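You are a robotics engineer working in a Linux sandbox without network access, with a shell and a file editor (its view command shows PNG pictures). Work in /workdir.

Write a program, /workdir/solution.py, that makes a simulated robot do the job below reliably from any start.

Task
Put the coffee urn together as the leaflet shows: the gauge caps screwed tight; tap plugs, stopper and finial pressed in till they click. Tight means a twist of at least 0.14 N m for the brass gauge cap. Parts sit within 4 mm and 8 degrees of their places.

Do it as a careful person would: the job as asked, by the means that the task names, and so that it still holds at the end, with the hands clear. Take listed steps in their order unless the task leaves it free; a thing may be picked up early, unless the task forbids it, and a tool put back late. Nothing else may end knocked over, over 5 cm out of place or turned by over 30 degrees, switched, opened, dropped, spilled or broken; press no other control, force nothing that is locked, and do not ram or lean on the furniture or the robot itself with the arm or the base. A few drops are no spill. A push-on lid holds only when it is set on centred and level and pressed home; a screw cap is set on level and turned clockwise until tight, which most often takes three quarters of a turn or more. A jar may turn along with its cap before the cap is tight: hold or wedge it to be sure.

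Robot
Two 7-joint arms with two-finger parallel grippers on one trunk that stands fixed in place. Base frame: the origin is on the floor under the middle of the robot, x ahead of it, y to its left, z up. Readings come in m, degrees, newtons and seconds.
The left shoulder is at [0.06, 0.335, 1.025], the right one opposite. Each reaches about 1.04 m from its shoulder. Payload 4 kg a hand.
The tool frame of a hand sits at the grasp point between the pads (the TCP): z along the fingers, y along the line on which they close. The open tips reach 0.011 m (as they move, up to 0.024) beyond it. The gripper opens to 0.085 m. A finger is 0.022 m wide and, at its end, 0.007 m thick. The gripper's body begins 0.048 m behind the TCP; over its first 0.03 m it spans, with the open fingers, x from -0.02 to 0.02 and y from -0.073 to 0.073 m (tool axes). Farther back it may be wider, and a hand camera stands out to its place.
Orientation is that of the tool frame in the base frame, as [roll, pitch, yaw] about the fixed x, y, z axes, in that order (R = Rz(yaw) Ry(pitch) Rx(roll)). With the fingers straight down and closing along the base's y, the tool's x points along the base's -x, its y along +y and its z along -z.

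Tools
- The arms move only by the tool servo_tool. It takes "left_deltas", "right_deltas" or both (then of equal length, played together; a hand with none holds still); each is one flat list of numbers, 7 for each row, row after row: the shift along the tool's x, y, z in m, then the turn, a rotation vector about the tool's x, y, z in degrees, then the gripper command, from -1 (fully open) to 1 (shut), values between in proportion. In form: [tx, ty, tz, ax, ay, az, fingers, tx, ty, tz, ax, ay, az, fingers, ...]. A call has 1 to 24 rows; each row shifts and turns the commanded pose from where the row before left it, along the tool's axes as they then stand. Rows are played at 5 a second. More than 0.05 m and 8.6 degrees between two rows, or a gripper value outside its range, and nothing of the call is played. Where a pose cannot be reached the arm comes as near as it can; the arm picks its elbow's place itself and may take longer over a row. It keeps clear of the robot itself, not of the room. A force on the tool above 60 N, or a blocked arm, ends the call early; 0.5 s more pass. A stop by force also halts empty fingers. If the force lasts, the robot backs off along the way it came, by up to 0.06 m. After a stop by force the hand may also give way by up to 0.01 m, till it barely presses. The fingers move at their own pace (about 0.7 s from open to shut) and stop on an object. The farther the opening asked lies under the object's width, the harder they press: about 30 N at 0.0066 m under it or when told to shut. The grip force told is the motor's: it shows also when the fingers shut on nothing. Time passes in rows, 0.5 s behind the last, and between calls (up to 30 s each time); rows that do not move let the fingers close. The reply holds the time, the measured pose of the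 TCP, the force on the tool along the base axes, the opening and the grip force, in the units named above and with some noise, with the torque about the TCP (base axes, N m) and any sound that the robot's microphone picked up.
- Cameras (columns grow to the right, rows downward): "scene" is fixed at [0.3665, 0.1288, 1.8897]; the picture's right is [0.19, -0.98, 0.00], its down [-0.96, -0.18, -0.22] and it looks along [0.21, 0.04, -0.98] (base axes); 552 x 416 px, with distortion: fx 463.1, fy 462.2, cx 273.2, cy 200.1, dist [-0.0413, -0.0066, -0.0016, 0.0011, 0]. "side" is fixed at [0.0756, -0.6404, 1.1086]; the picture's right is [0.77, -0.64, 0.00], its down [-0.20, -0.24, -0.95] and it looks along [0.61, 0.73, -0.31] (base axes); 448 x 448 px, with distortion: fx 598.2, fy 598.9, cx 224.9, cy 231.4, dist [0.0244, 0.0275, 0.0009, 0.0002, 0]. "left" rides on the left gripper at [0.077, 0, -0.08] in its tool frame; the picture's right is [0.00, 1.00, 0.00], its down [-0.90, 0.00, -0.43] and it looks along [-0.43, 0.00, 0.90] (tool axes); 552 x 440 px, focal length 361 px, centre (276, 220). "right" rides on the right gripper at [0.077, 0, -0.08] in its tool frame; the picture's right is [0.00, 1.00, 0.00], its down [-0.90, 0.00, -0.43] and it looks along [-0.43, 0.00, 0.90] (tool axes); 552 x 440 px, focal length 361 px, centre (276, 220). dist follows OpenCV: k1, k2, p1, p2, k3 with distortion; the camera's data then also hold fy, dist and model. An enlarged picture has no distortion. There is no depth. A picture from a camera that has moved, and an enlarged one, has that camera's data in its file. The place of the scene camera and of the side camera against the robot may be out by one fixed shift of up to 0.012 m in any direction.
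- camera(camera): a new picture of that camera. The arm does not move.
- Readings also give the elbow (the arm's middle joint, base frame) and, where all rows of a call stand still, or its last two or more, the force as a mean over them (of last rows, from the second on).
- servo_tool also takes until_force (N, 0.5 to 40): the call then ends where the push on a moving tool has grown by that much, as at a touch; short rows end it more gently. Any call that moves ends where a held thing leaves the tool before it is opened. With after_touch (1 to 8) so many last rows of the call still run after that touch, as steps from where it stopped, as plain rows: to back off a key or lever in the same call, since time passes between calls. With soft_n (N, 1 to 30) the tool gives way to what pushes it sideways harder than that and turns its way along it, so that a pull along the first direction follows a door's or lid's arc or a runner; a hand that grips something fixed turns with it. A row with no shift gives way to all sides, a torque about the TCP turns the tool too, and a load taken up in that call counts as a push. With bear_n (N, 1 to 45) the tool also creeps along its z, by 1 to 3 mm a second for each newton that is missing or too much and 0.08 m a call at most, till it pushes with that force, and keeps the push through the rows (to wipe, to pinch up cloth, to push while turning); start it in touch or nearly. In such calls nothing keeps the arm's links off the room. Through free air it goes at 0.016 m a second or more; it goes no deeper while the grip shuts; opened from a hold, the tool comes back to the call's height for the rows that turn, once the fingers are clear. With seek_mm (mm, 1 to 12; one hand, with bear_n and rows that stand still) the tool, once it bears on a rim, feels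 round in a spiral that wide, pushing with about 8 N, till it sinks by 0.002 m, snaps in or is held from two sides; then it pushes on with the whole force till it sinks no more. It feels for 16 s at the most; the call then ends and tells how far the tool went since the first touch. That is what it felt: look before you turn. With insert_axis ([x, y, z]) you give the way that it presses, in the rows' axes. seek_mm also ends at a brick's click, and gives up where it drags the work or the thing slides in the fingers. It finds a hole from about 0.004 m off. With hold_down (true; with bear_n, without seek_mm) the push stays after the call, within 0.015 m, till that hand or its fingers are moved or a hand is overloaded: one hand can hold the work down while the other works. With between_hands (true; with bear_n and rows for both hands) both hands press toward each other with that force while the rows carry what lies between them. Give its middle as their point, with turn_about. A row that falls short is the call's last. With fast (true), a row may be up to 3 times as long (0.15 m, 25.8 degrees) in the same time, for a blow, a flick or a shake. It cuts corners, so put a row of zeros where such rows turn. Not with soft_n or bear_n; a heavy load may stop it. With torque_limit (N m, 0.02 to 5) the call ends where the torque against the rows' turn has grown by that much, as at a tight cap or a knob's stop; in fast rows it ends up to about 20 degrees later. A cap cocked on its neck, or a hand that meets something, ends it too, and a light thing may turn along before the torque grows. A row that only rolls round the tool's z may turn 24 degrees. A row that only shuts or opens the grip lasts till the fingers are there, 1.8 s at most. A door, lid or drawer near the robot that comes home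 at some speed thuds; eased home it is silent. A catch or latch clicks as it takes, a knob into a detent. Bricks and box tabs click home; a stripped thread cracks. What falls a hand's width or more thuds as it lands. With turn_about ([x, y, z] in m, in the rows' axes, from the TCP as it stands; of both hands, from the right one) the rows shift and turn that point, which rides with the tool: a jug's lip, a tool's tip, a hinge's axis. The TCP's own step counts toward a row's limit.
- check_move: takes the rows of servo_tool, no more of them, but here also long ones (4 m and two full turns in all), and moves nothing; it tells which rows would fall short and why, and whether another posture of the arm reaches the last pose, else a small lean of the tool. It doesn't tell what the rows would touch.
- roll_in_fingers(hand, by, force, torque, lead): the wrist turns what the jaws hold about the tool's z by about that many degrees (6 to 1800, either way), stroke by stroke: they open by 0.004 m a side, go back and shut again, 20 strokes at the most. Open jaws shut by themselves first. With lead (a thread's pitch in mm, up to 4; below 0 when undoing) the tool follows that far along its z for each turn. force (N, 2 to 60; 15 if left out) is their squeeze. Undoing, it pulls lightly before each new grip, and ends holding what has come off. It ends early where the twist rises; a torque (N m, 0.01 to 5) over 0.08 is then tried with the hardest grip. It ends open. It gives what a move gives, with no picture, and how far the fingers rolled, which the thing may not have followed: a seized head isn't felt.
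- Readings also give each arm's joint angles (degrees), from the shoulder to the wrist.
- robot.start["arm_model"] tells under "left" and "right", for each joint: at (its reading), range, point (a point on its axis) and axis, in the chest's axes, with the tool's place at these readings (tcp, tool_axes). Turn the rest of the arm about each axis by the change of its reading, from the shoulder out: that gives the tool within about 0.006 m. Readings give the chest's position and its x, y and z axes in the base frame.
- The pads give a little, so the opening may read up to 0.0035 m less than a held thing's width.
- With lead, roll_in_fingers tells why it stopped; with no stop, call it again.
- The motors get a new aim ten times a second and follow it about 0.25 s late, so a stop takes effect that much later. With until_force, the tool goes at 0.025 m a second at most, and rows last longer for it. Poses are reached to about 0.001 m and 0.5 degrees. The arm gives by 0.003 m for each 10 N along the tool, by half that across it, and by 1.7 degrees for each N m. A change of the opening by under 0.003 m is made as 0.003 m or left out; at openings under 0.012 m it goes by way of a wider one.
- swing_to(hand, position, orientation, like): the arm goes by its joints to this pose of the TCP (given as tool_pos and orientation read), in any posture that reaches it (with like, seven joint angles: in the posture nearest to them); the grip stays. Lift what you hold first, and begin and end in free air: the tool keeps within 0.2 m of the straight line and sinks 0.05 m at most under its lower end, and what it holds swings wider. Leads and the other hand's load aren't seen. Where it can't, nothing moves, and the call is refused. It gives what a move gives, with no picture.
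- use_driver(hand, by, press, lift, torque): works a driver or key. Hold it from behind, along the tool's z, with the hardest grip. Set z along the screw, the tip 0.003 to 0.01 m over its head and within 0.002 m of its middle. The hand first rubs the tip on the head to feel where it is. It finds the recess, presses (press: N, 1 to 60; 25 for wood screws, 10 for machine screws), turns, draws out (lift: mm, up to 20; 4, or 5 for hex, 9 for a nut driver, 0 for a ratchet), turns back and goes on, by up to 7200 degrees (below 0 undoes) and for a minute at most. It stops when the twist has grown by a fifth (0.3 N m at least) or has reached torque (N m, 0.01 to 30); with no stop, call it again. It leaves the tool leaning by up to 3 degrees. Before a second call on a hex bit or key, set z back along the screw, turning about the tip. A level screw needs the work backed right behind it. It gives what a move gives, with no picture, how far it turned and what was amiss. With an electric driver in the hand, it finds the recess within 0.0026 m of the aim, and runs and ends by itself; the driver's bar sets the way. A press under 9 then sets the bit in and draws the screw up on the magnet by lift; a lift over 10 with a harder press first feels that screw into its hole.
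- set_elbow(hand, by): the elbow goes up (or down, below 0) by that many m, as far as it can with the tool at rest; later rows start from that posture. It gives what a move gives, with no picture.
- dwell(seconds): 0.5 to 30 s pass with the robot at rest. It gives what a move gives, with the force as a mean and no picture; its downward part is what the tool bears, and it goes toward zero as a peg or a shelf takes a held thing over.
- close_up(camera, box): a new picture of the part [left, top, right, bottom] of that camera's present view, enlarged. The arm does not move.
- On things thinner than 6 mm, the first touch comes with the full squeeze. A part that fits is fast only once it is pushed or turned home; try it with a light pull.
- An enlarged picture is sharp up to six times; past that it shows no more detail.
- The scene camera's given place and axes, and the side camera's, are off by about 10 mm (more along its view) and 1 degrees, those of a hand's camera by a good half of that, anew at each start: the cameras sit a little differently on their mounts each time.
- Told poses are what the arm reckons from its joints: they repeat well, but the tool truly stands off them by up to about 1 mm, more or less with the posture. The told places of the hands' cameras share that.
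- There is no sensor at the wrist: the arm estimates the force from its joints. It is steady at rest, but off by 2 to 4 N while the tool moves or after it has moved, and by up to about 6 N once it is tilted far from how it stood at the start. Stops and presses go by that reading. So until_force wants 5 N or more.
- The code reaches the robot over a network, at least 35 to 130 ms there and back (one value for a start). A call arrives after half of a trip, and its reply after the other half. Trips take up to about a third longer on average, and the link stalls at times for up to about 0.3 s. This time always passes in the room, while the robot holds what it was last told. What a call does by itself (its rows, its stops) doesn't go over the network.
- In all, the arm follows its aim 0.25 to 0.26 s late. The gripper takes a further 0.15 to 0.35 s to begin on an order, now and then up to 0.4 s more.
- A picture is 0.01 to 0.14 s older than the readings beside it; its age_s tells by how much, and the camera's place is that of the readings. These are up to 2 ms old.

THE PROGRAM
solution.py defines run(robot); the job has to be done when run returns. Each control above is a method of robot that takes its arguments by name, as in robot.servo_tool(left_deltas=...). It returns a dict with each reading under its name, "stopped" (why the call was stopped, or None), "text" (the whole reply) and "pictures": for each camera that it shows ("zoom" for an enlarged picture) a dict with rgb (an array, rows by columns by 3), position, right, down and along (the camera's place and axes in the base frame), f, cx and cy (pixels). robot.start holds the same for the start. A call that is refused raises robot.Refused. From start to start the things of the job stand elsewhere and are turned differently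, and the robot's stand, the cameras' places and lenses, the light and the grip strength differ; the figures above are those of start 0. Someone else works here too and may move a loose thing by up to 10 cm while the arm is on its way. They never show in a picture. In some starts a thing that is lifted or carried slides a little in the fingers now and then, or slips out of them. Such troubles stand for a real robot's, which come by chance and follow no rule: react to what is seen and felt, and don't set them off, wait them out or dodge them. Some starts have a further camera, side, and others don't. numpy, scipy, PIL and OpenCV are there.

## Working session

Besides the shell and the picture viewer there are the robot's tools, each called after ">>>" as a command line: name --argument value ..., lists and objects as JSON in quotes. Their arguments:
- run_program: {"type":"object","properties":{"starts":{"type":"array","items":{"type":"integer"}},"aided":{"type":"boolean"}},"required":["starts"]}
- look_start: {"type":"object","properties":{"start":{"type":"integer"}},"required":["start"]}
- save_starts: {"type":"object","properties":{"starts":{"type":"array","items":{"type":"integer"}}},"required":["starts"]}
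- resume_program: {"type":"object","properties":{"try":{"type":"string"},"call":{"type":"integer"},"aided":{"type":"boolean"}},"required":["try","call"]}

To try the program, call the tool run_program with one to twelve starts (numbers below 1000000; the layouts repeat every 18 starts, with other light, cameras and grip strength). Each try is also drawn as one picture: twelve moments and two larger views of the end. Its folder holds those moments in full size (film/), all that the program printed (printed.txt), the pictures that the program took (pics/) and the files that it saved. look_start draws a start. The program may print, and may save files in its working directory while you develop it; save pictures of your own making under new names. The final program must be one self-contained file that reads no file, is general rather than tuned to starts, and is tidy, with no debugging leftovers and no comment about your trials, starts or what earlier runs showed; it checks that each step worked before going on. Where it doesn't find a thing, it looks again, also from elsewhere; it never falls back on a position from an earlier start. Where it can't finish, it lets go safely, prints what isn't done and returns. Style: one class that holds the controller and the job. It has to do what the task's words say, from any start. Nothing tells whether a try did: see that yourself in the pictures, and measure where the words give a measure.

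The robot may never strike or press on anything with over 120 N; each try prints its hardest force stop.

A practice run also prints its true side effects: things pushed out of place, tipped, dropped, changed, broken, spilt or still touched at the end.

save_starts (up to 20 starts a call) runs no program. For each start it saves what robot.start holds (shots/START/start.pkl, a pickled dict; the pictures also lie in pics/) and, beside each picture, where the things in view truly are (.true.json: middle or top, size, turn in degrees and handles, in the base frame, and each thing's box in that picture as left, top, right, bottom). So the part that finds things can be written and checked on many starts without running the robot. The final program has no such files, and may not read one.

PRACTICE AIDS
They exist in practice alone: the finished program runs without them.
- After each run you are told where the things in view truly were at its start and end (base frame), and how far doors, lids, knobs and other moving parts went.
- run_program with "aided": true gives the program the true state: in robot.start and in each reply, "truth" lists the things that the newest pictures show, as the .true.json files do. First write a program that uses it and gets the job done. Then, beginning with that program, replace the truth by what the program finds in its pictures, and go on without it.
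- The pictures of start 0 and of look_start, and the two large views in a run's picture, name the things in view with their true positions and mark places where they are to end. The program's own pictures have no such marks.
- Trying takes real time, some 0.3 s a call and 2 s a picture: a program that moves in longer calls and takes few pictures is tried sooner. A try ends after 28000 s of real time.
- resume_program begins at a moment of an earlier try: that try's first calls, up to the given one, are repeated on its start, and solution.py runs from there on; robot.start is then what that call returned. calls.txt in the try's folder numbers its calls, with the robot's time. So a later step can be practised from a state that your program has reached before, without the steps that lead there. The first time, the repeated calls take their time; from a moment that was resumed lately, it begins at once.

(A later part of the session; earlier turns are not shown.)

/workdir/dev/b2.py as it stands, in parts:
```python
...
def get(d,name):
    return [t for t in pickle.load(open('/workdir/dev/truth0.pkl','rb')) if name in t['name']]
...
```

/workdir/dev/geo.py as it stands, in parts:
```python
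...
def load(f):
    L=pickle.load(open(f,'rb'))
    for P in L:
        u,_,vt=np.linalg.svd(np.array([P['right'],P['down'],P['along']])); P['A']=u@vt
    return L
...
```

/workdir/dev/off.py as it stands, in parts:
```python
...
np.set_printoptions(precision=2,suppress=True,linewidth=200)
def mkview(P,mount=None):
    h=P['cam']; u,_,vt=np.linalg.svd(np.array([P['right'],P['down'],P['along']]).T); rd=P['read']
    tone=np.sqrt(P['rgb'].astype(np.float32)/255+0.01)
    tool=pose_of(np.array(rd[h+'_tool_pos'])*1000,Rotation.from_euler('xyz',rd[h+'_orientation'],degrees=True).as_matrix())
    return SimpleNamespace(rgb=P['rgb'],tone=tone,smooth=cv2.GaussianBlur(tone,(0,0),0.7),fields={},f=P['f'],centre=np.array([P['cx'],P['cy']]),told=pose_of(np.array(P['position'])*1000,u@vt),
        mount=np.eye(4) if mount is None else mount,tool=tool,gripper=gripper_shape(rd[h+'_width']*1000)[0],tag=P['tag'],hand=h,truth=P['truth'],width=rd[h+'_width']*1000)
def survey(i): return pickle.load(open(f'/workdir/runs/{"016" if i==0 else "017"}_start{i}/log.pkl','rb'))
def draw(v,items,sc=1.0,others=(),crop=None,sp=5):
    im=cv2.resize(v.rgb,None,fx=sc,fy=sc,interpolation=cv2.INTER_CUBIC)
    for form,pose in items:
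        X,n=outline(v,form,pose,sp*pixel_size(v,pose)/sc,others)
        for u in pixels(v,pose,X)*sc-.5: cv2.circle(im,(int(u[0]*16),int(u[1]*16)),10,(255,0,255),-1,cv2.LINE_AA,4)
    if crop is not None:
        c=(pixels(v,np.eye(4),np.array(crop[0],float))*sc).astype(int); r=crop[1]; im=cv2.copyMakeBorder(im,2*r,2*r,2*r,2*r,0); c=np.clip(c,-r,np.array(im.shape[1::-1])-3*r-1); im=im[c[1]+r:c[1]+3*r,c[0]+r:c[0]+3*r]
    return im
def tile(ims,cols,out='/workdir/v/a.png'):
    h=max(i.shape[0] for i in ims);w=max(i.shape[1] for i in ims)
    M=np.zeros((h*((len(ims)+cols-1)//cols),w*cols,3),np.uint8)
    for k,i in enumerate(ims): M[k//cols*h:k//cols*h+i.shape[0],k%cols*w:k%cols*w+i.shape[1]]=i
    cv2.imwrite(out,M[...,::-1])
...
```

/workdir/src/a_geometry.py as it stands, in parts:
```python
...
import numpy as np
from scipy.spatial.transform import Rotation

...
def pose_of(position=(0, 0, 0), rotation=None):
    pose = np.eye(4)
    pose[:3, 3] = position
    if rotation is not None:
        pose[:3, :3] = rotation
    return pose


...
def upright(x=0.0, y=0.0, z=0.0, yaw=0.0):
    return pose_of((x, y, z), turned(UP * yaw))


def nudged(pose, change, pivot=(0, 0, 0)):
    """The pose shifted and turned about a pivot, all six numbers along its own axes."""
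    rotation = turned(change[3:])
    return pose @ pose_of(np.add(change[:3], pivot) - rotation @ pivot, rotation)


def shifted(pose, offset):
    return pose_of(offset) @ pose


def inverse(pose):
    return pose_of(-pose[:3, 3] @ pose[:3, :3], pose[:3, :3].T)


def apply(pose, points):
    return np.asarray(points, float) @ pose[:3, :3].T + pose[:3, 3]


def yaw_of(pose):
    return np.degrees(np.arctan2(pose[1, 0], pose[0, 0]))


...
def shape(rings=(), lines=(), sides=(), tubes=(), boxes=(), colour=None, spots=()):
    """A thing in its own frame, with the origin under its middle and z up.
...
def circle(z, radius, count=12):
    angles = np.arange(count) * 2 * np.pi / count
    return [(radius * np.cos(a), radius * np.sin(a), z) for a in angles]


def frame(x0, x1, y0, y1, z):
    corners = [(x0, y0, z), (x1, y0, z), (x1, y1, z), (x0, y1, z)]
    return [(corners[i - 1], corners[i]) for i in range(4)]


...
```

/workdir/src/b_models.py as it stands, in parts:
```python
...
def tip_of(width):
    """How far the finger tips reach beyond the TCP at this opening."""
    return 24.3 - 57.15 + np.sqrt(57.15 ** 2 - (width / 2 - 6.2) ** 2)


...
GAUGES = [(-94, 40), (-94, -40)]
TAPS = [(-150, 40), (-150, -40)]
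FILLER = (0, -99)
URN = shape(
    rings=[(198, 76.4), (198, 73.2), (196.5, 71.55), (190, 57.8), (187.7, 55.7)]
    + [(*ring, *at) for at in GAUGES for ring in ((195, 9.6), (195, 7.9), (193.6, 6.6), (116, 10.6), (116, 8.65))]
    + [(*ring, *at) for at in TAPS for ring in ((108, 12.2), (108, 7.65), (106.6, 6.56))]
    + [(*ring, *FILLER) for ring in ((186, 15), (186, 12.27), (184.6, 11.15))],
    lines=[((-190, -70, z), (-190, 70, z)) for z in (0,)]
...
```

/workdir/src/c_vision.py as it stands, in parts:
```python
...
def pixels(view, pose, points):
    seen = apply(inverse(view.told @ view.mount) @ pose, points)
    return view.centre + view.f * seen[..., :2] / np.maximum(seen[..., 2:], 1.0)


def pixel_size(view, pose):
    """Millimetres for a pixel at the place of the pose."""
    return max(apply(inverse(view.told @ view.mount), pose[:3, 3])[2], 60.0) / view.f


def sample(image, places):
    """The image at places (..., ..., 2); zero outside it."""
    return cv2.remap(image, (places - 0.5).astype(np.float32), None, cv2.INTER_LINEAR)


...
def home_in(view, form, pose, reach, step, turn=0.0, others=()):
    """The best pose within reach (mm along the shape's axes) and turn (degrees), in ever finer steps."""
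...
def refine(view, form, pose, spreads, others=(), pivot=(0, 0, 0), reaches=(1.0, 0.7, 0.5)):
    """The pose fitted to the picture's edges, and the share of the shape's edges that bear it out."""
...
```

View /workdir/v/a.png

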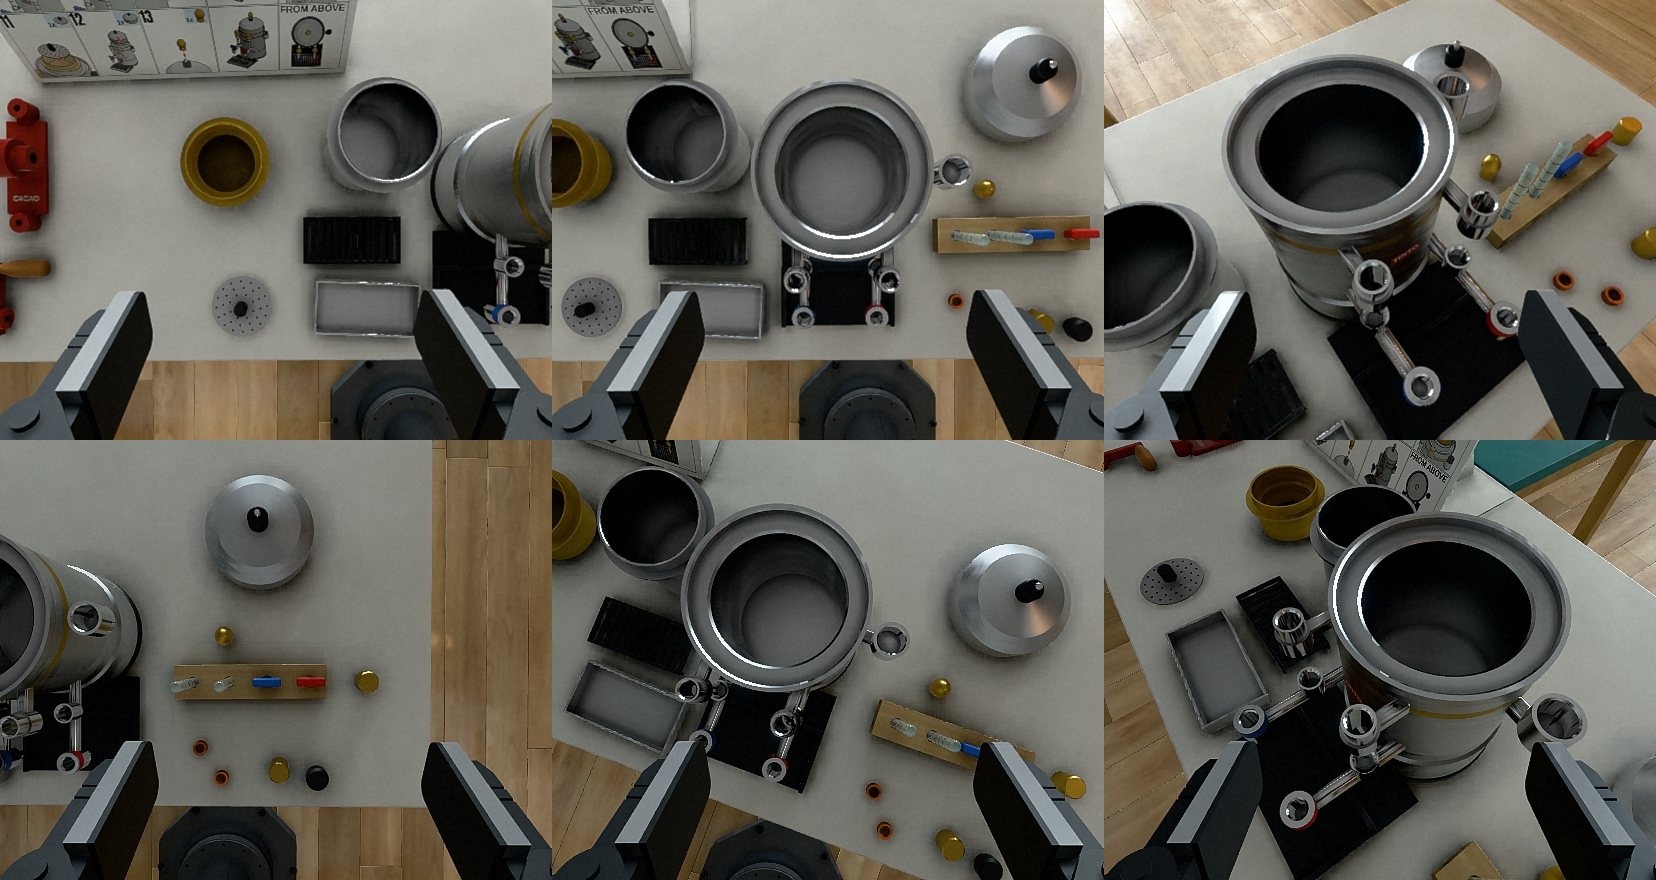

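```bash
cd /workdir && cat >> src/c_vision.py <<'E'


def refine_best(view, form, pose, spreads, depths, others=(), pivot=(0, 0, 0)):
    """The best of the fits that begin at several depths along the line of sight."""
    sight = apply(pose, pivot) - (view.told @ view.mount)[:3, 3]
    sight /= np.linalg.norm(sight)
    fits = [refine(view, form, shifted(pose, depth * sight), spreads, others, pivot) for depth in depths]
    return max(fits, key=lambda fit: fit[1])


def calibrate(views, seen_poses, table):
    """The camera's true seat on its mount and the urn's pose, from how the urn appeared in each view."""
    marks = np.array(circle(198, 75, 4) + [(*at, z) for at in GAUGES for z in (116, 195)]
                     + [(*at, 108) for at in TAPS] + [(*FILLER, 186)])
    seen = [pixels(view, pose, marks) for view, pose in zip(views, seen_poses)]
    scales = [pixel_size(view, pose @ upright(z=170)) for view, pose in zip(views, seen_poses)]
    first = upright(*seen_poses[0][:2, 3], table, yaw_of(seen_poses[0]))
    spreads = np.array([6, 6, 6, 0.7, 0.7, 0.7, 30, 30, 10, 0.1, 0.1, 10])

    def residuals(values):
        mount, urn = nudged(np.eye(4), values[:6]), nudged(first, values[6:])
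        errors = [(pixels(SimpleNamespace(**{**vars(view), 'mount': mount}), urn, marks) - places) * scale
                  for view, places, scale in zip(views, seen, scales)]
        return np.r_[np.ravel(errors), 0.5 * values / spreads]

    fit = least_squares(residuals, np.zeros(12), loss='soft_l1', f_scale=1.0)
    errors = np.sqrt((fit.fun[:-12].reshape(len(views), -1) ** 2).mean(1))
    return nudged(np.eye(4), fit.x[:6]), nudged(first, fit.x[6:]), errors
E
sed -i 's/^from scipy.spatial.transform import Rotation/from scipy.optimize import least_squares\nfrom scipy.spatial.transform import Rotation/' src/a_geometry.py
cat > dev/u2.py <<'E'
exec(open('/workdir/dev/off.py').read())
res={}
for i in range(13):
    L=survey(i)
    for h in('left','right'):
        V=[mkview(P) for P in L if P['cam']==h and P['tag'] in '123456']
        t=time.time(); ps=[];qs=[]
        for v in V:
            p,s=home_in(v,URN,upright(717,110,720),(21,21,15),3,turn=3)
            p2,q=refine_best(v,URN,p,[3,3,3,1,1,1],(-8,-4,0,4,8),pivot=(0,0,195)); ps.append(p2); qs.append(q)
        ok=[k for k in range(6) if qs[k]>0.62]
        m,u,e=calibrate([V[k] for k in ok],[ps[k] for k in ok],720)
        for v in V: v.mount=m
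        fits=[refine(v,URN,u,[1.5,1.5,1.5,.3,.3,.3],pivot=(-50,0,170),reaches=(1.5,1,.7,.5)) for v in V]
        m2,u2,e2=calibrate(V,[f[0] for f in fits],720)
        res[i,h]=(m2,u2)
        print(i,h[0],np.array(qs),np.array([f[1] for f in fits]),e2,m2[:3,3],Rotation.from_matrix(m2[:3,:3]).as_rotvec(degrees=True),u2[:3,3],round(yaw_of(u2),2))
pickle.dump(res,open('/workdir/dev/cal.pkl','wb'))
E
python3 dev/u2.py
```

```text
0 l [0.79 0.84 0.81 0.83 0.87 0.86] [0.79 0.84 0.81 0.82 0.86 0.87] [0.32 0.18 0.53 0.27 0.11 0.28] [-6.04 -4.32  2.86] [ 0.15 -0.43 -1.06] [715.96 108.59 720.09] 0.34
0 r [0.81 0.86 0.83 0.83 0.8  0.54] [0.81 0.86 0.81 0.83 0.85 0.88] [0.08 0.11 0.09 0.2  0.13 0.2 ] [-2.24 -2.02  0.97] [-0.24  0.49  0.28] [716.3  109.56 718.87] -0.15
1 l [0.65 0.85 0.83 0.84 0.88 0.54] [0.82 0.85 0.83 0.83 0.88 0.86] [0.1  0.08 0.11 0.11 0.12 0.16] [ 0.02 -7.44  0.36] [-0.01 -0.02  0.15] [716.69 109.84 720.17] -0.06
1 r [0.83 0.87 0.87 0.89 0.87 0.91] [0.83 0.87 0.87 0.89 0.87 0.91] [0.11 0.09 0.13 0.09 0.07 0.11] [-2.16  0.74  5.3 ] [-0.16 -0.07  0.02] [716.33 109.34 719.27] -0.08
2 l [0.8  0.84 0.85 0.87 0.52 0.82] [0.8  0.85 0.84 0.87 0.86 0.83] [0.1  0.1  0.12 0.07 0.09 0.09] [-6.92 -2.74  1.32] [ 0.46 -0.65  0.52] [717.65 110.27 720.64] -0.01
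2 r [0.8  0.79 0.81 0.86 0.5  0.84] [0.79 0.8  0.81 0.86 0.82 0.84] [0.08 0.05 0.1  0.07 0.09 0.12] [ 3.17 -3.94 -6.15] [-0.33  0.18  0.38] [717.27 110.05 719.4 ] -0.12
3 l [0.79 0.85 0.85 0.83 0.86 0.86] [0.79 0.86 0.84 0.83 0.86 0.86] [0.16 0.08 0.11 0.1  0.13 0.22] [-2.89  0.49  0.93] [-0.24  0.11  0.26] [716.87 109.27 720.16] 0.09
3 r [0.85 0.86 0.89 0.88 0.57 0.88] [0.86 0.86 0.89 0.88 0.89 0.88] [0.1  0.14 0.15 0.14 0.12 0.16] [-3.62 -1.22  0.9 ] [ 0.56 -0.38 -0.1 ] [716.66 109.64 719.18] 0.0
4 l [0.64 0.75 0.71 0.73 0.78 0.8 ] [0.64 0.75 0.73 0.72 0.78 0.8 ] [0.16 0.14 0.12 0.11 0.13 0.1 ] [  0.17   2.17 -13.74] [0.08 0.14 0.22] [717.61 109.84 720.75] 0.14
4 r [0.69 0.79 0.75 0.82 0.83 0.86] [0.73 0.8  0.75 0.82 0.83 0.86] [0.08 0.11 0.14 0.15 0.11 0.06] [ -3.16   1.61 -13.72] [-0.06 -0.4  -0.4 ] [717.21 109.96 719.15] 0.11
5 l [0.79 0.83 0.78 0.81 0.87 0.83] [0.78 0.82 0.77 0.81 0.87 0.83] [0.1  0.12 0.22 0.11 0.1  0.12] [ 0.44 -1.12  7.3 ] [-0.07 -0.01 -0.17] [717.44 109.4  720.59] -0.06
5 r [0.74 0.79 0.75 0.75 0.83 0.85] [0.73 0.8  0.75 0.75 0.83 0.85] [0.16 0.27 0.55 0.47 0.27 0.17] [ 3.95  1.13 -3.22] [ 0.71  0.07 -0.14] [718.   108.53 719.96] 0.0
6 l [0.88 0.9  0.82 0.87 0.91 0.91] [0.87 0.9  0.83 0.87 0.91 0.91] [0.34 0.24 0.3  0.42 0.13 0.39] [-1.39 -6.45  5.41] [-0.85  0.27  0.84] [716.01 110.48 721.21] -0.48
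6 r [0.82 0.86 0.84 0.82 0.9  0.53] [0.82 0.86 0.83 0.82 0.9  0.9 ] [0.08 0.15 0.16 0.13 0.16 0.07] [-5.07  1.04  9.33] [-0.01  0.37 -0.14] [717.43 109.22 719.36] -0.07
7 l [0.6  0.83 0.78 0.82 0.52 0.87] [0.78 0.85 0.82 0.82 0.87 0.87] [0.09 0.08 0.07 0.19 0.1  0.09] [ 6.38  4.33 -3.01] [-0.07  0.41  0.61] [716.05 109.13 720.52] -0.06
7 r [0.72 0.79 0.74 0.78 0.81 0.5 ] [0.72 0.79 0.76 0.77 0.81 0.86] [0.09 0.17 0.27 0.27 0.15 0.2 ] [2.07 6.82 3.81] [ 0.29 -0.05 -0.23] [716.42 109.55 719.12] -0.03
8 l [0.82 0.86 0.84 0.85 0.85 0.58] [0.82 0.87 0.85 0.85 0.85 0.87] [0.07 0.04 0.08 0.19 0.17 0.12] [ -3.65  -0.27 -10.17] [-0.13 -0.09 -0.54] [716.45 109.44 720.15] -0.24
8 r [0.73 0.84 0.78 0.85 0.85 0.61] [0.75 0.85 0.78 0.86 0.85 0.91] [0.08 0.09 0.07 0.21 0.18 0.07] [-5.16  2.7   3.12] [-0.26 -0.33  0.49] [717.14 109.55 719.32] -0.07
9 l [0.7  0.47 0.74 0.74 0.53 0.49] [0.7  0.73 0.74 0.75 0.78 0.79] [0.14 0.11 0.1  0.11 0.16 0.29] [-3.19  5.6  -5.79] [-0.1   0.12  0.56] [717.19 109.28 720.55] 0.18
9 r [0.74 0.79 0.76 0.8  0.8  0.85] [0.74 0.79 0.75 0.8  0.8  0.85] [0.1  0.12 0.29 0.29 0.24 0.08] [ 3.52  1.17 -7.06] [ 0.43  0.23 -0.04] [716.71 109.17 719.2 ] 0.05
10 l [0.81 0.83 0.78 0.83 0.88 0.88] [0.81 0.83 0.8  0.83 0.88 0.88] [0.1  0.17 0.18 0.1  0.18 0.05] [ 0.23 -4.74 -3.17] [-0.28  0.3   0.44] [717.56 109.8  720.52] -0.11
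10 r [0.63 0.72 0.62 0.66 0.77 0.48] [0.62 0.72 0.62 0.66 0.77 0.81] [0.11 0.15 0.35 0.28 0.12 0.23] [ 4.17 -4.15 -3.04] [ 0.23 -0.14 -0.3 ] [716.31 110.32 719.2 ] 0.08
11 l [0.6  0.86 0.82 0.82 0.89 0.48] [0.81 0.87 0.82 0.83 0.9  0.88] [0.12 0.13 0.07 0.24 0.26 0.19] [1.09 1.68 2.4 ] [-0.85 -0.27  0.5 ] [716.19 108.96 719.66] -0.1
11 r [0.54 0.84 0.48 0.84 0.84 0.48] [0.75 0.85 0.78 0.84 0.84 0.89] [0.05 0.06 0.13 0.05 0.09 0.12] [ 2.46 -3.59 -2.16] [-1.2  -0.46  0.54] [717.4  109.31 718.83] -0.01
12 l [0.77 0.8  0.82 0.84 0.83 0.51] [0.77 0.81 0.82 0.84 0.83 0.82] [0.6  0.41 0.84 0.67 0.21 0.63] [-5.97 -2.14  5.02] [ 0.72  0.78 -0.82] [717.05 109.92 719.73] 1.02
12 r [0.8  0.85 0.84 0.87 0.85 0.55] [0.8  0.85 0.84 0.87 0.85 0.88] [0.12 0.18 0.24 0.08 0.08 0.24] [-2.14 -3.65  5.97] [-0.24  0.36 -0.41] [717.88 108.57 719.24] -0.17
```

```bash
cd /workdir && cat > /tmp/a.py <<'E'
exec(open('/workdir/dev/off.py').read())
C=pickle.load(open('/workdir/dev/cal.pkl','rb'))
for i,h in((12,'left'),(0,'left'),(1,'left'),(5,'right')):
    L=[P for P in survey(i) if P['cam']==h and P['tag'] in '123456']
    m,u=C[i,h]
    for P in L:
        v=mkview(P,m)
        p,q=refine(v,URN,u,[3,3,3,1,1,1],pivot=(-50,0,170),reaches=(1.5,1,.7,.5))
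        d=apply(p,(-50,0,170))-apply(u,(-50,0,170))
        nom=inverse(v.tool)@v.told
        print(i,h[0],P['tag'],np.round(P['read'][h+'_joint angles']),d,Rotation.from_matrix(p[:3,:3]@u[:3,:3].T).as_rotvec(degrees=True),P.get('age_s'),nom[:3,3])
E
python3 /tmp/a.py
```

```text
12 l 1 [ 19.  27. -11.  65.  17.  67. -31.] [-0.36  0.75 -0.31] [-0.18 -0.22 -0.05] 0.033 [ 76.94   0.04 -80.57]
12 l 2 [-10.  48. -42.  50.   7.  80.  66.] [-0.07  0.44 -0.22] [-0.03  0.4   0.02] 0.049 [ 77.35   0.4  -80.63]
12 l 3 [-44.  35. -65. 125. -20. -14.  55.] [-0.01 -0.68  0.56] [-0.69  0.44 -0.43] 0.029 [ 77.53   0.34 -80.19]
12 l 4 [  26.   32.  -35.   99. -102.  -67.   62.] [-0.27 -0.57 -0.15] [-0.56 -0.47 -0.36] 0.029 [ 77.    -0.   -80.61]
12 l 5 [  14.   53.  -41.   32. -138.  -99.  102.] [-0.14  0.08  0.03] [ 0.28 -0.29  0.12] 0.05 [ 76.61  -0.14 -80.92]
12 l 6 [  -4.   47.  -58.   59. -136.  -78.  156.] [0.83 0.23 0.16] [-0.09 -0.26  0.05] 0.04 [ 76.81   0.39 -80.46]
0 l 1 [ 20.  26.  -8.  65.  16.  66. -30.] [-0.21  0.39 -0.16] [-0.23 -0.13 -0.02] 0.086 [ 77.22  -0.06 -80.48]
0 l 2 [ -9.  47. -39.  50.   4.  79.  67.] [ 0.18  0.09 -0.28] [-0.06  0.21 -0.01] 0.085 [ 77.36  -0.03 -80.44]
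0 l 3 [-45.  37. -67. 125. -24. -14.  60.] [-0.22 -0.54 -0.14] [-0.33  0.23 -0.25] 0.085 [ 77.31   0.1  -80.35]
0 l 4 [  24.   33.  -37.   99. -101.  -69.   62.] [ 0.14 -0.15 -0.19] [-0.27 -0.24 -0.17] 0.092 [ 77.1   -0.07 -80.3 ]
0 l 5 [  14.   54.  -43.   31. -136. -100.  102.] [-0.03  0.11  0.27] [ 0.12 -0.17  0.05] 0.08 [ 76.82  -0.03 -80.59]
0 l 6 [  -5.   48.  -62.   59. -132.  -79.  155.] [0.31 0.23 0.31] [ 0.01 -0.17  0.03] 0.075 [ 77.01   0.47 -80.5 ]
1 l 1 [ 24.  26.  -1.  65.  12.  66. -28.] [ 0.08  0.11 -0.04] [-0.1  -0.05 -0.01] 0.024 [ 77.    -0.4  -80.17]
1 l 2 [ -7.  46. -31.  50.  -2.  80.  71.] [-0.07  0.06 -0.14] [ 0.02 -0.02  0.01] 0.024 [ 77.04   0.35 -80.5 ]
1 l 3 [-46.  39. -70. 125. -36. -16.  73.] [ 0.16  0.   -0.03] [ 0.06  0.07 -0.  ] 0.034 [ 76.93  -0.07 -80.39]
1 l 4 [ 19.  37. -47.  99. -97. -75.  61.] [-0.07  0.06 -0.13] [-0.06  0.04 -0.02] 0.038 [ 77.11  -0.1  -80.35]
1 l 5 [  12.   55.  -52.   31. -128. -101.  100.] [0.02 0.03 0.27] [-0.08 -0.14  0.04] 0.031 [ 76.89  -0.29 -80.68]
1 l 6 [  -6.   51.  -70.   59. -126.  -82.  152.] [-0.   -0.21  0.15] [-0.08  0.   -0.01] 0.038 [ 76.79   0.01 -80.36]
5 r 1 [ 19.  34. -32.  64.  33.  60. -32.] [ 0.    0.19 -0.01] [-0.07 -0.11 -0.  ] 0.048 [ 76.66  -0.15 -79.01]
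5 r 2 [ 12.  68. -61.  14.  23.  94.  69.] [ 0.27 -0.2   0.3 ] [-0.01 -0.18 -0.01] 0.039 [ 76.88  -0.03 -79.64]
5 r 3 [-14.  41. -51. 105.  19.  -1.  20.] [-0.34  0.59  0.19] [-0.15 -0.12 -0.  ] 0.025 [ 76.66  -0.26 -79.64]
5 r 4 [ 96.  57.  79.  86. -36.  36. -26.] [-0.07 -0.35 -0.89] [-0.11  0.08 -0.03] 0.053 [ 76.51  -0.36 -79.58]
5 r 5 [ 59.  60.  61.  28. -32.  87. -46.] [ 0.34 -0.04  0.05] [ 0.01 -0.08 -0.09] 0.042 [ 76.64  -0.17 -79.39]
5 r 6 [ 45.  51.  39.  42. -39.  77.  30.] [ 0.   -0.23 -0.12] [-0.   -0.07 -0.  ] 0.047 [ 76.91  -0.09 -79.06]
```

```bash
cd /workdir && cat > /tmp/a.py <<'E'
exec(open('/workdir/dev/off.py').read())
C=pickle.load(open('/workdir/dev/cal.pkl','rb'))
ims=[]
for i,h in((12,'left'),(0,'left'),(1,'left'),(5,'right'),(4,'right'),(6,'left')):
    L=[P for P in survey(i) if P['cam']==h and P['tag']=='0z']
    m,u=C[i,h]
    v=mkview(L[3],m); w=v.width; t=tip_of(w)
    F=shape(lines=[((x,y,t-37.5),(x,y,t)) for x in(-11,11) for y in(w/2,w/2+7)]+frame(-11,11,w/2,w/2+7,t))
    v.gripper=shape()
    ims.append(draw(v,[(F,v.tool)],1.5,sp=12)[150:600,330:830])
tile(ims,3)
E
python3 /tmp/a.py
```

```text
(no output)
```

View /workdir/v/a.png

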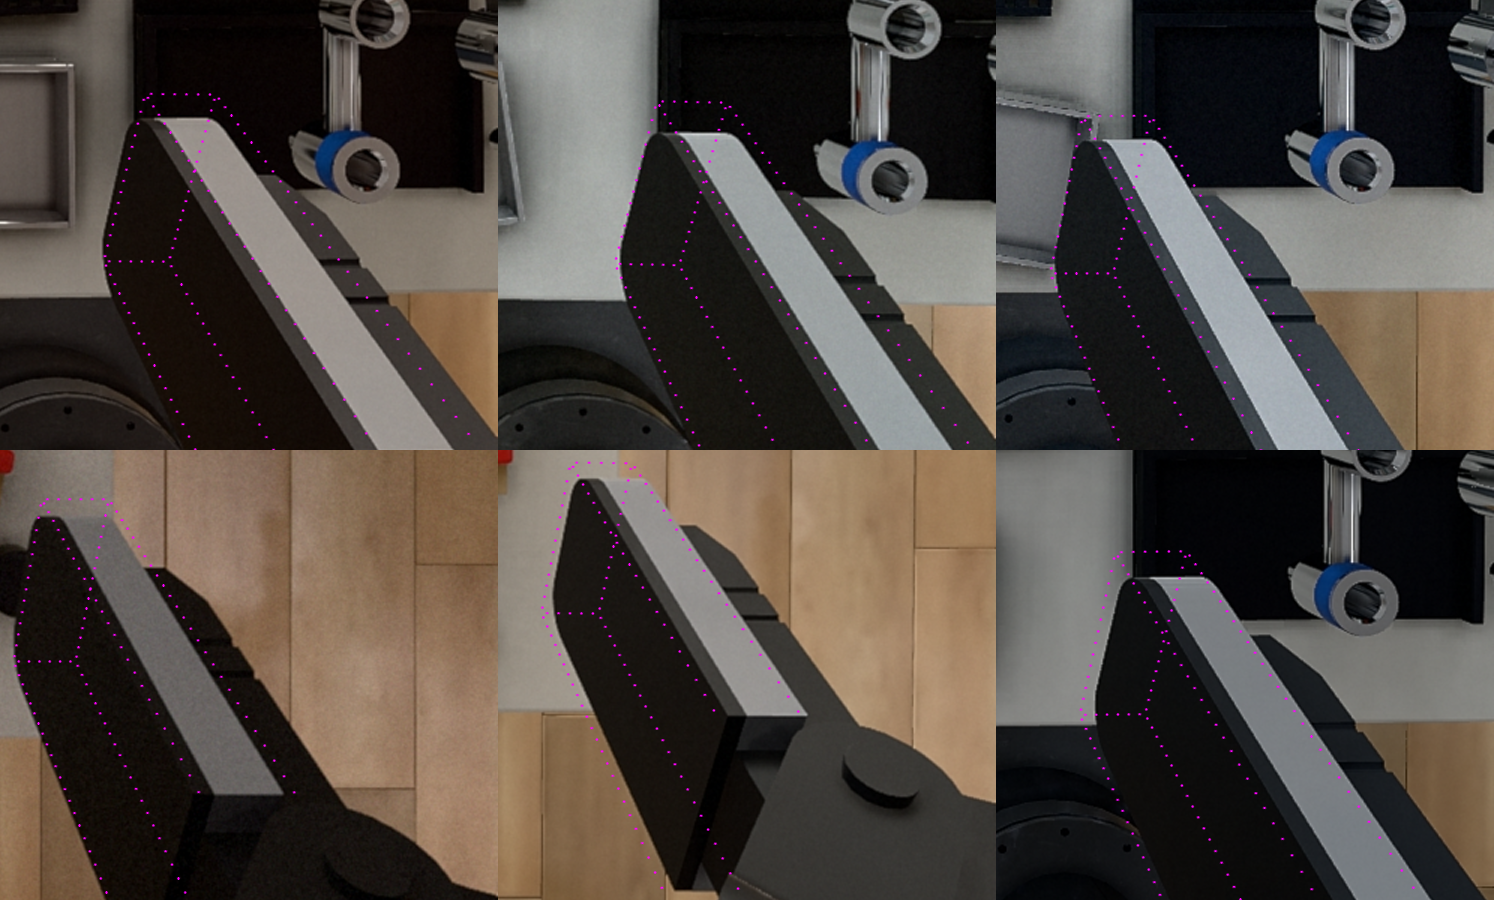

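```bash
cd /workdir && cat > /tmp/a.py <<'E'
exec(open('/workdir/dev/off.py').read())
C=pickle.load(open('/workdir/dev/cal.pkl','rb'))
a=np.arctan2(0.4295,0.903)
NOM=pose_of((77,0,-80),np.array([[0,1,0],[-np.cos(a),0,-np.sin(a)],[-np.sin(a),0,np.cos(a)]]).T)
for i,h in((12,'left'),(6,'left'),(1,'left'),(5,'right'),(10,'right'),(4,'right')):
    L=[P for P in survey(i) if P['cam']==h and P['tag'] in '123456']
    m,u=C[i,h]; V=[];ps=[]
    for P in L:
        v=mkview(P,m)
        p,q=refine(v,URN,u,[3,3,3,1,1,1],pivot=(-50,0,170),reaches=(1.5,1,.7,.5))
        D=v.told@inverse(v.tool@NOM)
        if i in(12,5): print(i,h[0],P['tag'],v.told[:3,3]-(v.tool@NOM)[:3,3],Rotation.from_matrix(D[:3,:3]).as_rotvec(degrees=True),P['position'],P['along'])
        V.append(v); ps.append(p)
    print(calibrate(V,ps,720)[2])
    for k,v in enumerate(V):
        n=v.tool@NOM; ps[k]=n@inverse(v.told)@ps[k]; v.told=n
    print(calibrate(V,ps,720)[2])
E
python3 /tmp/a.py
```

```text
12 l 1 [-0.29 -0.04  0.49] [ 0.02  0.13 -0.03] [0.68 0.12 1.22] [-0.01  0.   -1.  ]
12 l 2 [-0.39 -0.09  0.72] [ 0.06  0.02 -0.06] [0.67 0.11 1.14] [-0.    0.01 -1.  ]
12 l 3 [-0.07 -0.36  0.54] [ 0.06  0.06 -0.09] [0.56 0.18 1.1 ] [ 0.4  -0.28 -0.87]
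12 l 4 [-0.44 -0.15  0.39] [-0.01  0.1  -0.1 ] [0.56 0.07 1.12] [ 0.39  0.14 -0.91]
12 l 5 [-0.48 -0.28  0.84] [-0.04  0.05 -0.02] [0.72 0.16 1.13] [-0.19 -0.19 -0.96]
12 l 6 [-0.41 -0.26  0.4 ] [ 0.    0.05 -0.06] [0.71 0.09 1.13] [-0.17  0.06 -0.98]
[0.61 0.41 0.84 0.67 0.22 0.63]
[0.5  0.32 0.73 0.57 0.21 0.53]
[0.34 0.24 0.3  0.42 0.13 0.39]
[0.26 0.19 0.19 0.27 0.12 0.26]
[0.1  0.08 0.11 0.11 0.12 0.16]
[0.1  0.17 0.1  0.07 0.16 0.16]
5 r 1 [ 0.14  0.21 -1.03] [-0.04  0.04 -0.09] [0.66 0.04 1.2 ] [ 0.08  0.03 -1.  ]
5 r 2 [-0.05  0.1  -0.37] [-0.06 -0.07 -0.15] [0.68 0.07 1.14] [-0.03  0.16 -0.99]
5 r 3 [-0.16  0.24 -0.49] [-0.14  0.01 -0.1 ] [0.6 0.  1.1] [ 0.28  0.4  -0.87]
5 r 4 [ 0.    0.36 -0.65] [-0.08 -0.01 -0.1 ] [0.56 0.11 1.12] [ 0.41  0.   -0.91]
5 r 5 [-0.02  0.18 -0.71] [-0.04 -0.01 -0.1 ] [0.67 0.11 1.13] [-0.01  0.   -1.  ]
5 r 6 [ 0.08  0.24 -0.91] [-0.13 -0.01 -0.16] [0.69 0.13 1.12] [-0.06 -0.08 -1.  ]
[0.15 0.27 0.55 0.47 0.27 0.17]
[0.15 0.26 0.58 0.53 0.27 0.16]
[0.11 0.15 0.35 0.28 0.12 0.23]
[0.09 0.17 0.21 0.2  0.15 0.13]
[0.08 0.11 0.14 0.15 0.11 0.06]
[0.1  0.13 0.1  0.06 0.06 0.06]
```

```bash
cd /workdir && python3 - <<'E'
import re
s=open('src/c_vision.py').read()
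s=s.replace('view.told @ view.mount','view.tool @ view.mount')
s=s[:s.index('def refine_best')]+'''def calibrate(views, urn_poses, finger_poses=()):
    """The camera's true seat on the hand and the urn's pose, from how urn and fingers appeared in each view."""
    urn_marks = np.array(circle(198, 75, 4) + [(*at, z) for at in GAUGES for z in (116, 195)]
                         + [(*at, 108) for at in TAPS] + [(*FILLER, 186)])
    finger_marks = np.array([(10, y, z) for y in (-46, 46) for z in (-15, 8)])
    first = upright(*urn_poses[0][:3, 3], yaw_of(urn_poses[0]))
    spreads = np.array([7, 7, 7, 0.8, 0.8, 0.8, 30, 30, 30, 0.1, 0.1, 10])

    def errors(view, mount, pose, appeared, marks):
        change = pixels(SimpleNamespace(**{**vars(view), 'mount': mount}), pose, marks) - pixels(view, appeared, marks)
        return change.ravel() * pixel_size(view, appeared @ pose_of(marks.mean(0)))

    def residuals(values):
        mount, urn = nudged(views[0].mount, values[:6]), nudged(first, values[6:])
        return np.concatenate([errors(view, mount, urn, pose, urn_marks) for view, pose in zip(views, urn_poses)]
                              + [4 * errors(view, mount, view.tool, pose, finger_marks) for view, pose in finger_poses]
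                              + [0.5 * values / spreads])

    fit = least_squares(residuals, np.zeros(12), loss='soft_l1', f_scale=1.0)
    return nudged(views[0].mount, fit.x[:6]), nudged(first, fit.x[6:]), np.sqrt(np.mean(fit.fun[:-12] ** 2))
'''
open('src/c_vision.py','w').write(s)
s=open('dev/off.py').read()
s=s.replace("told=pose_of(np.array(P['position'])*1000,u@vt),","").replace("np.eye(4) if mount is None","NOM if mount is None")
s=s.replace("def mkview","_a=np.arctan2(0.4295,0.903)\nNOM=pose_of((77,0,-80),np.array([[0,1,0],[-np.cos(_a),0,-np.sin(_a)],[-np.sin(_a),0,np.cos(_a)]]).T)\ndef mkview")
open('dev/off.py','w').write(s)
E
cat > dev/u2.py <<'E'
exec(open('/workdir/dev/off.py').read())
res={}; old=pickle.load(open('/workdir/dev/cal.pkl','rb')); A=[]
for i in range(13):
    L=survey(i)
    for h in('left','right'):
        m,u=old[i,h]
        V=[mkview(P,NOM@m) for P in L if P['cam']==h and P['tag'] in '123456']
        fits=[refine(v,URN,u,[1.5,1.5,1.5,.3,.3,.3],pivot=(-50,0,170),reaches=(1.5,1,.7,.5)) for v in V]
        m2,u2,e2=calibrate(V,[f[0] for f in fits])
        res[i,h]=(m2,u2,e2)
        # strip edges on the plane x=10.5
        v=V[0]; v.mount=m2; w=v.width/2; t=tip_of(v.width); v.gripper=shape(); row=[]
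        for sg in(1,-1):
          for (a,b,ax) in(((10.5,w+1.3,t-33),(10.5,w+1.3,t-24),1),((10.5,w+1.3,t-18),(10.5,w+1.3,t-9),1),((10.5,w+6.6,t-33),(10.5,w+6.6,t-24),1),((10.5,w+6.2,t-18),(10.5,w+6.2,t-9),1),((10.5,w+2.5,t-37.5),(10.5,w+6,t-37.5),2),((10.5,w+2,t-2.5),(10.5,w+5,t-2.5),2)):
            F=shape(lines=[(np.array(a)*(1,sg,1),np.array(b)*(1,sg,1))])
            ds=np.arange(-2.5,2.5,0.05); sh=np.zeros((len(ds),3)); sh[:,ax]=ds*(sg if ax==1 else 1)
            X=np.linspace(*F.lines[0],8); 
            pr=sample(v.smooth,pixels(v,v.tool,X+sh[:,None])).mean((1,2))
            g=np.gradient(cv2.GaussianBlur(pr[:,None],(0,0),2)[:,0])
            rising=(a[1]<w+2 and ax==1) or (ax==2 and a[2]<t-30)
            k=(g if rising else -g).argmax(); row.append(ds[k]+a[ax]-(w if ax==1 else t))
        A.append(row); print(i,h[0],round(e2,2),np.array(row),round(2*w,1))
print(np.median(A,0))
pickle.dump(res,open('/workdir/dev/cal2.pkl','wb'))
E
python3 dev/u2.py
```

```text
0 l 0.33 [  1.3    1.25   6.6    6.65 -37.25  -2.15   1.85   1.9    7.     7.05 -38.35  -3.95] 85.3
0 r 0.16 [  1.85   1.8    7.1    7.1  -37.25  -2.55   1.2    1.2    6.45   6.5  -37.45  -2.7 ] 85.3
1 l 0.14 [  1.75   1.75   6.9    6.95 -37.35  -2.8    0.4    2.05   7.2    7.2  -37.25  -2.6 ] 85.1
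1 r 0.3 [ -0.5   -0.35   6.05   6.15 -38.2   -4.1    1.95   1.95   7.05   7.   -37.3   -2.75] 85.1
2 l 0.13 [  0.6    0.55   7.5    7.45 -36.8   -2.    -0.     0.05   6.8    6.8  -37.05  -2.4 ] 85.2
2 r 0.26 [  0.3    0.3    7.15   7.15 -37.85  -3.05   1.85   1.8    7.2    7.2  -37.25  -2.4 ] 85.2
3 l 0.2 [ -0.2   -0.2    6.7    6.7  -36.85  -2.25   0.65   0.6    7.45   7.4  -37.05  -2.35] 85.2
3 r 0.15 [  0.05   0.05   6.65   6.75 -37.2   -2.75   1.55   1.55   6.65   6.65 -36.95  -2.5 ] 85.2
4 l 0.12 [  1.7    1.7    7.05   7.05 -37.3   -2.15   2.1    2.05   7.4    7.45 -37.15  -2.25] 85.3
4 r 0.09 [  0.7    0.65   7.65   7.6  -36.7   -3.4    1.65   1.6    6.95   6.95 -37.25  -2.1 ] 85.3
5 l 0.18 [  1.2    1.25   6.55   6.65 -37.75  -0.4    2.1    2.1    7.45   7.5  -37.5   -2.6 ] 85.2
5 r 0.35 [  1.85   1.85   7.3    7.35 -37.5   -2.3    1.65   1.65   7.05   7.1  -37.8   -3.2 ] 85.2
6 l 0.22 [  2.6    2.55   7.75   7.8  -39.85  -2.4    1.8    1.7    7.1    7.05 -38.25  -2.05] 85.3
6 r 0.21 [  1.95   1.9    7.2    7.25 -37.    -0.5    2.1    2.05   7.45   7.45 -36.9   -1.5 ] 85.3
7 l 0.15 [  2.25   2.2    7.55   7.5  -36.9   -2.45   2.05   2.05   7.4    7.45 -36.7   -1.2 ] 85.3
7 r 0.38 [  0.35   0.3    7.3    7.3  -36.95  -4.15   1.9    1.85   7.3    7.3  -37.    -2.35] 85.3
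8 l 0.08 [  1.75   1.7    6.9    6.9  -37.25  -2.6    2.     2.     7.1    7.1  -37.25  -3.05] 85.2
8 r 0.12 [  0.4    0.4    7.25   7.25 -37.05  -2.7    1.75   1.75   7.     7.05 -37.25  -2.7 ] 85.2
9 l 0.17 [ -0.3   -0.25   6.65   6.7  -37.45  -2.65   0.4    0.4    7.3    7.3  -37.65  -3.25] 85.1
9 r 0.11 [  0.05   0.05   7.     6.95 -37.8   -3.25   1.95   1.95   7.3    7.3  -37.7   -3.  ] 85.1
10 l 0.15 [  1.85   1.85   7.2    7.25 -37.2   -2.65   1.75   1.7    7.1    7.15 -36.85  -2.15] 85.2
10 r 0.16 [  1.15   1.15   6.6    6.65 -37.95  -3.05   1.9    1.85   7.4    7.4  -37.6   -3.  ] 85.2
11 l 0.21 [  1.4    1.45   6.6    6.65 -38.    -3.55   1.95   1.9    7.15   7.15 -37.8   -3.4 ] 85.3
11 r 0.15 [ -0.15   1.5    6.65   6.65 -37.35  -2.45   1.85   1.75   7.15   7.1  -36.85  -2.2 ] 85.3
12 l 0.47 [  0.8    0.75   6.1    6.1  -37.15  -2.3    2.55   2.6    7.6    7.7  -38.4   -4.05] 85.2
12 r 0.15 [  0.35   0.3    7.15   7.1  -37.05  -2.35   2.05   2.     7.3    7.3  -36.8   -2.  ] 85.2
[  0.97   1.2    7.02   7.   -37.25  -2.58   1.85   1.85   7.17   7.17 -37.25  -2.55]
```

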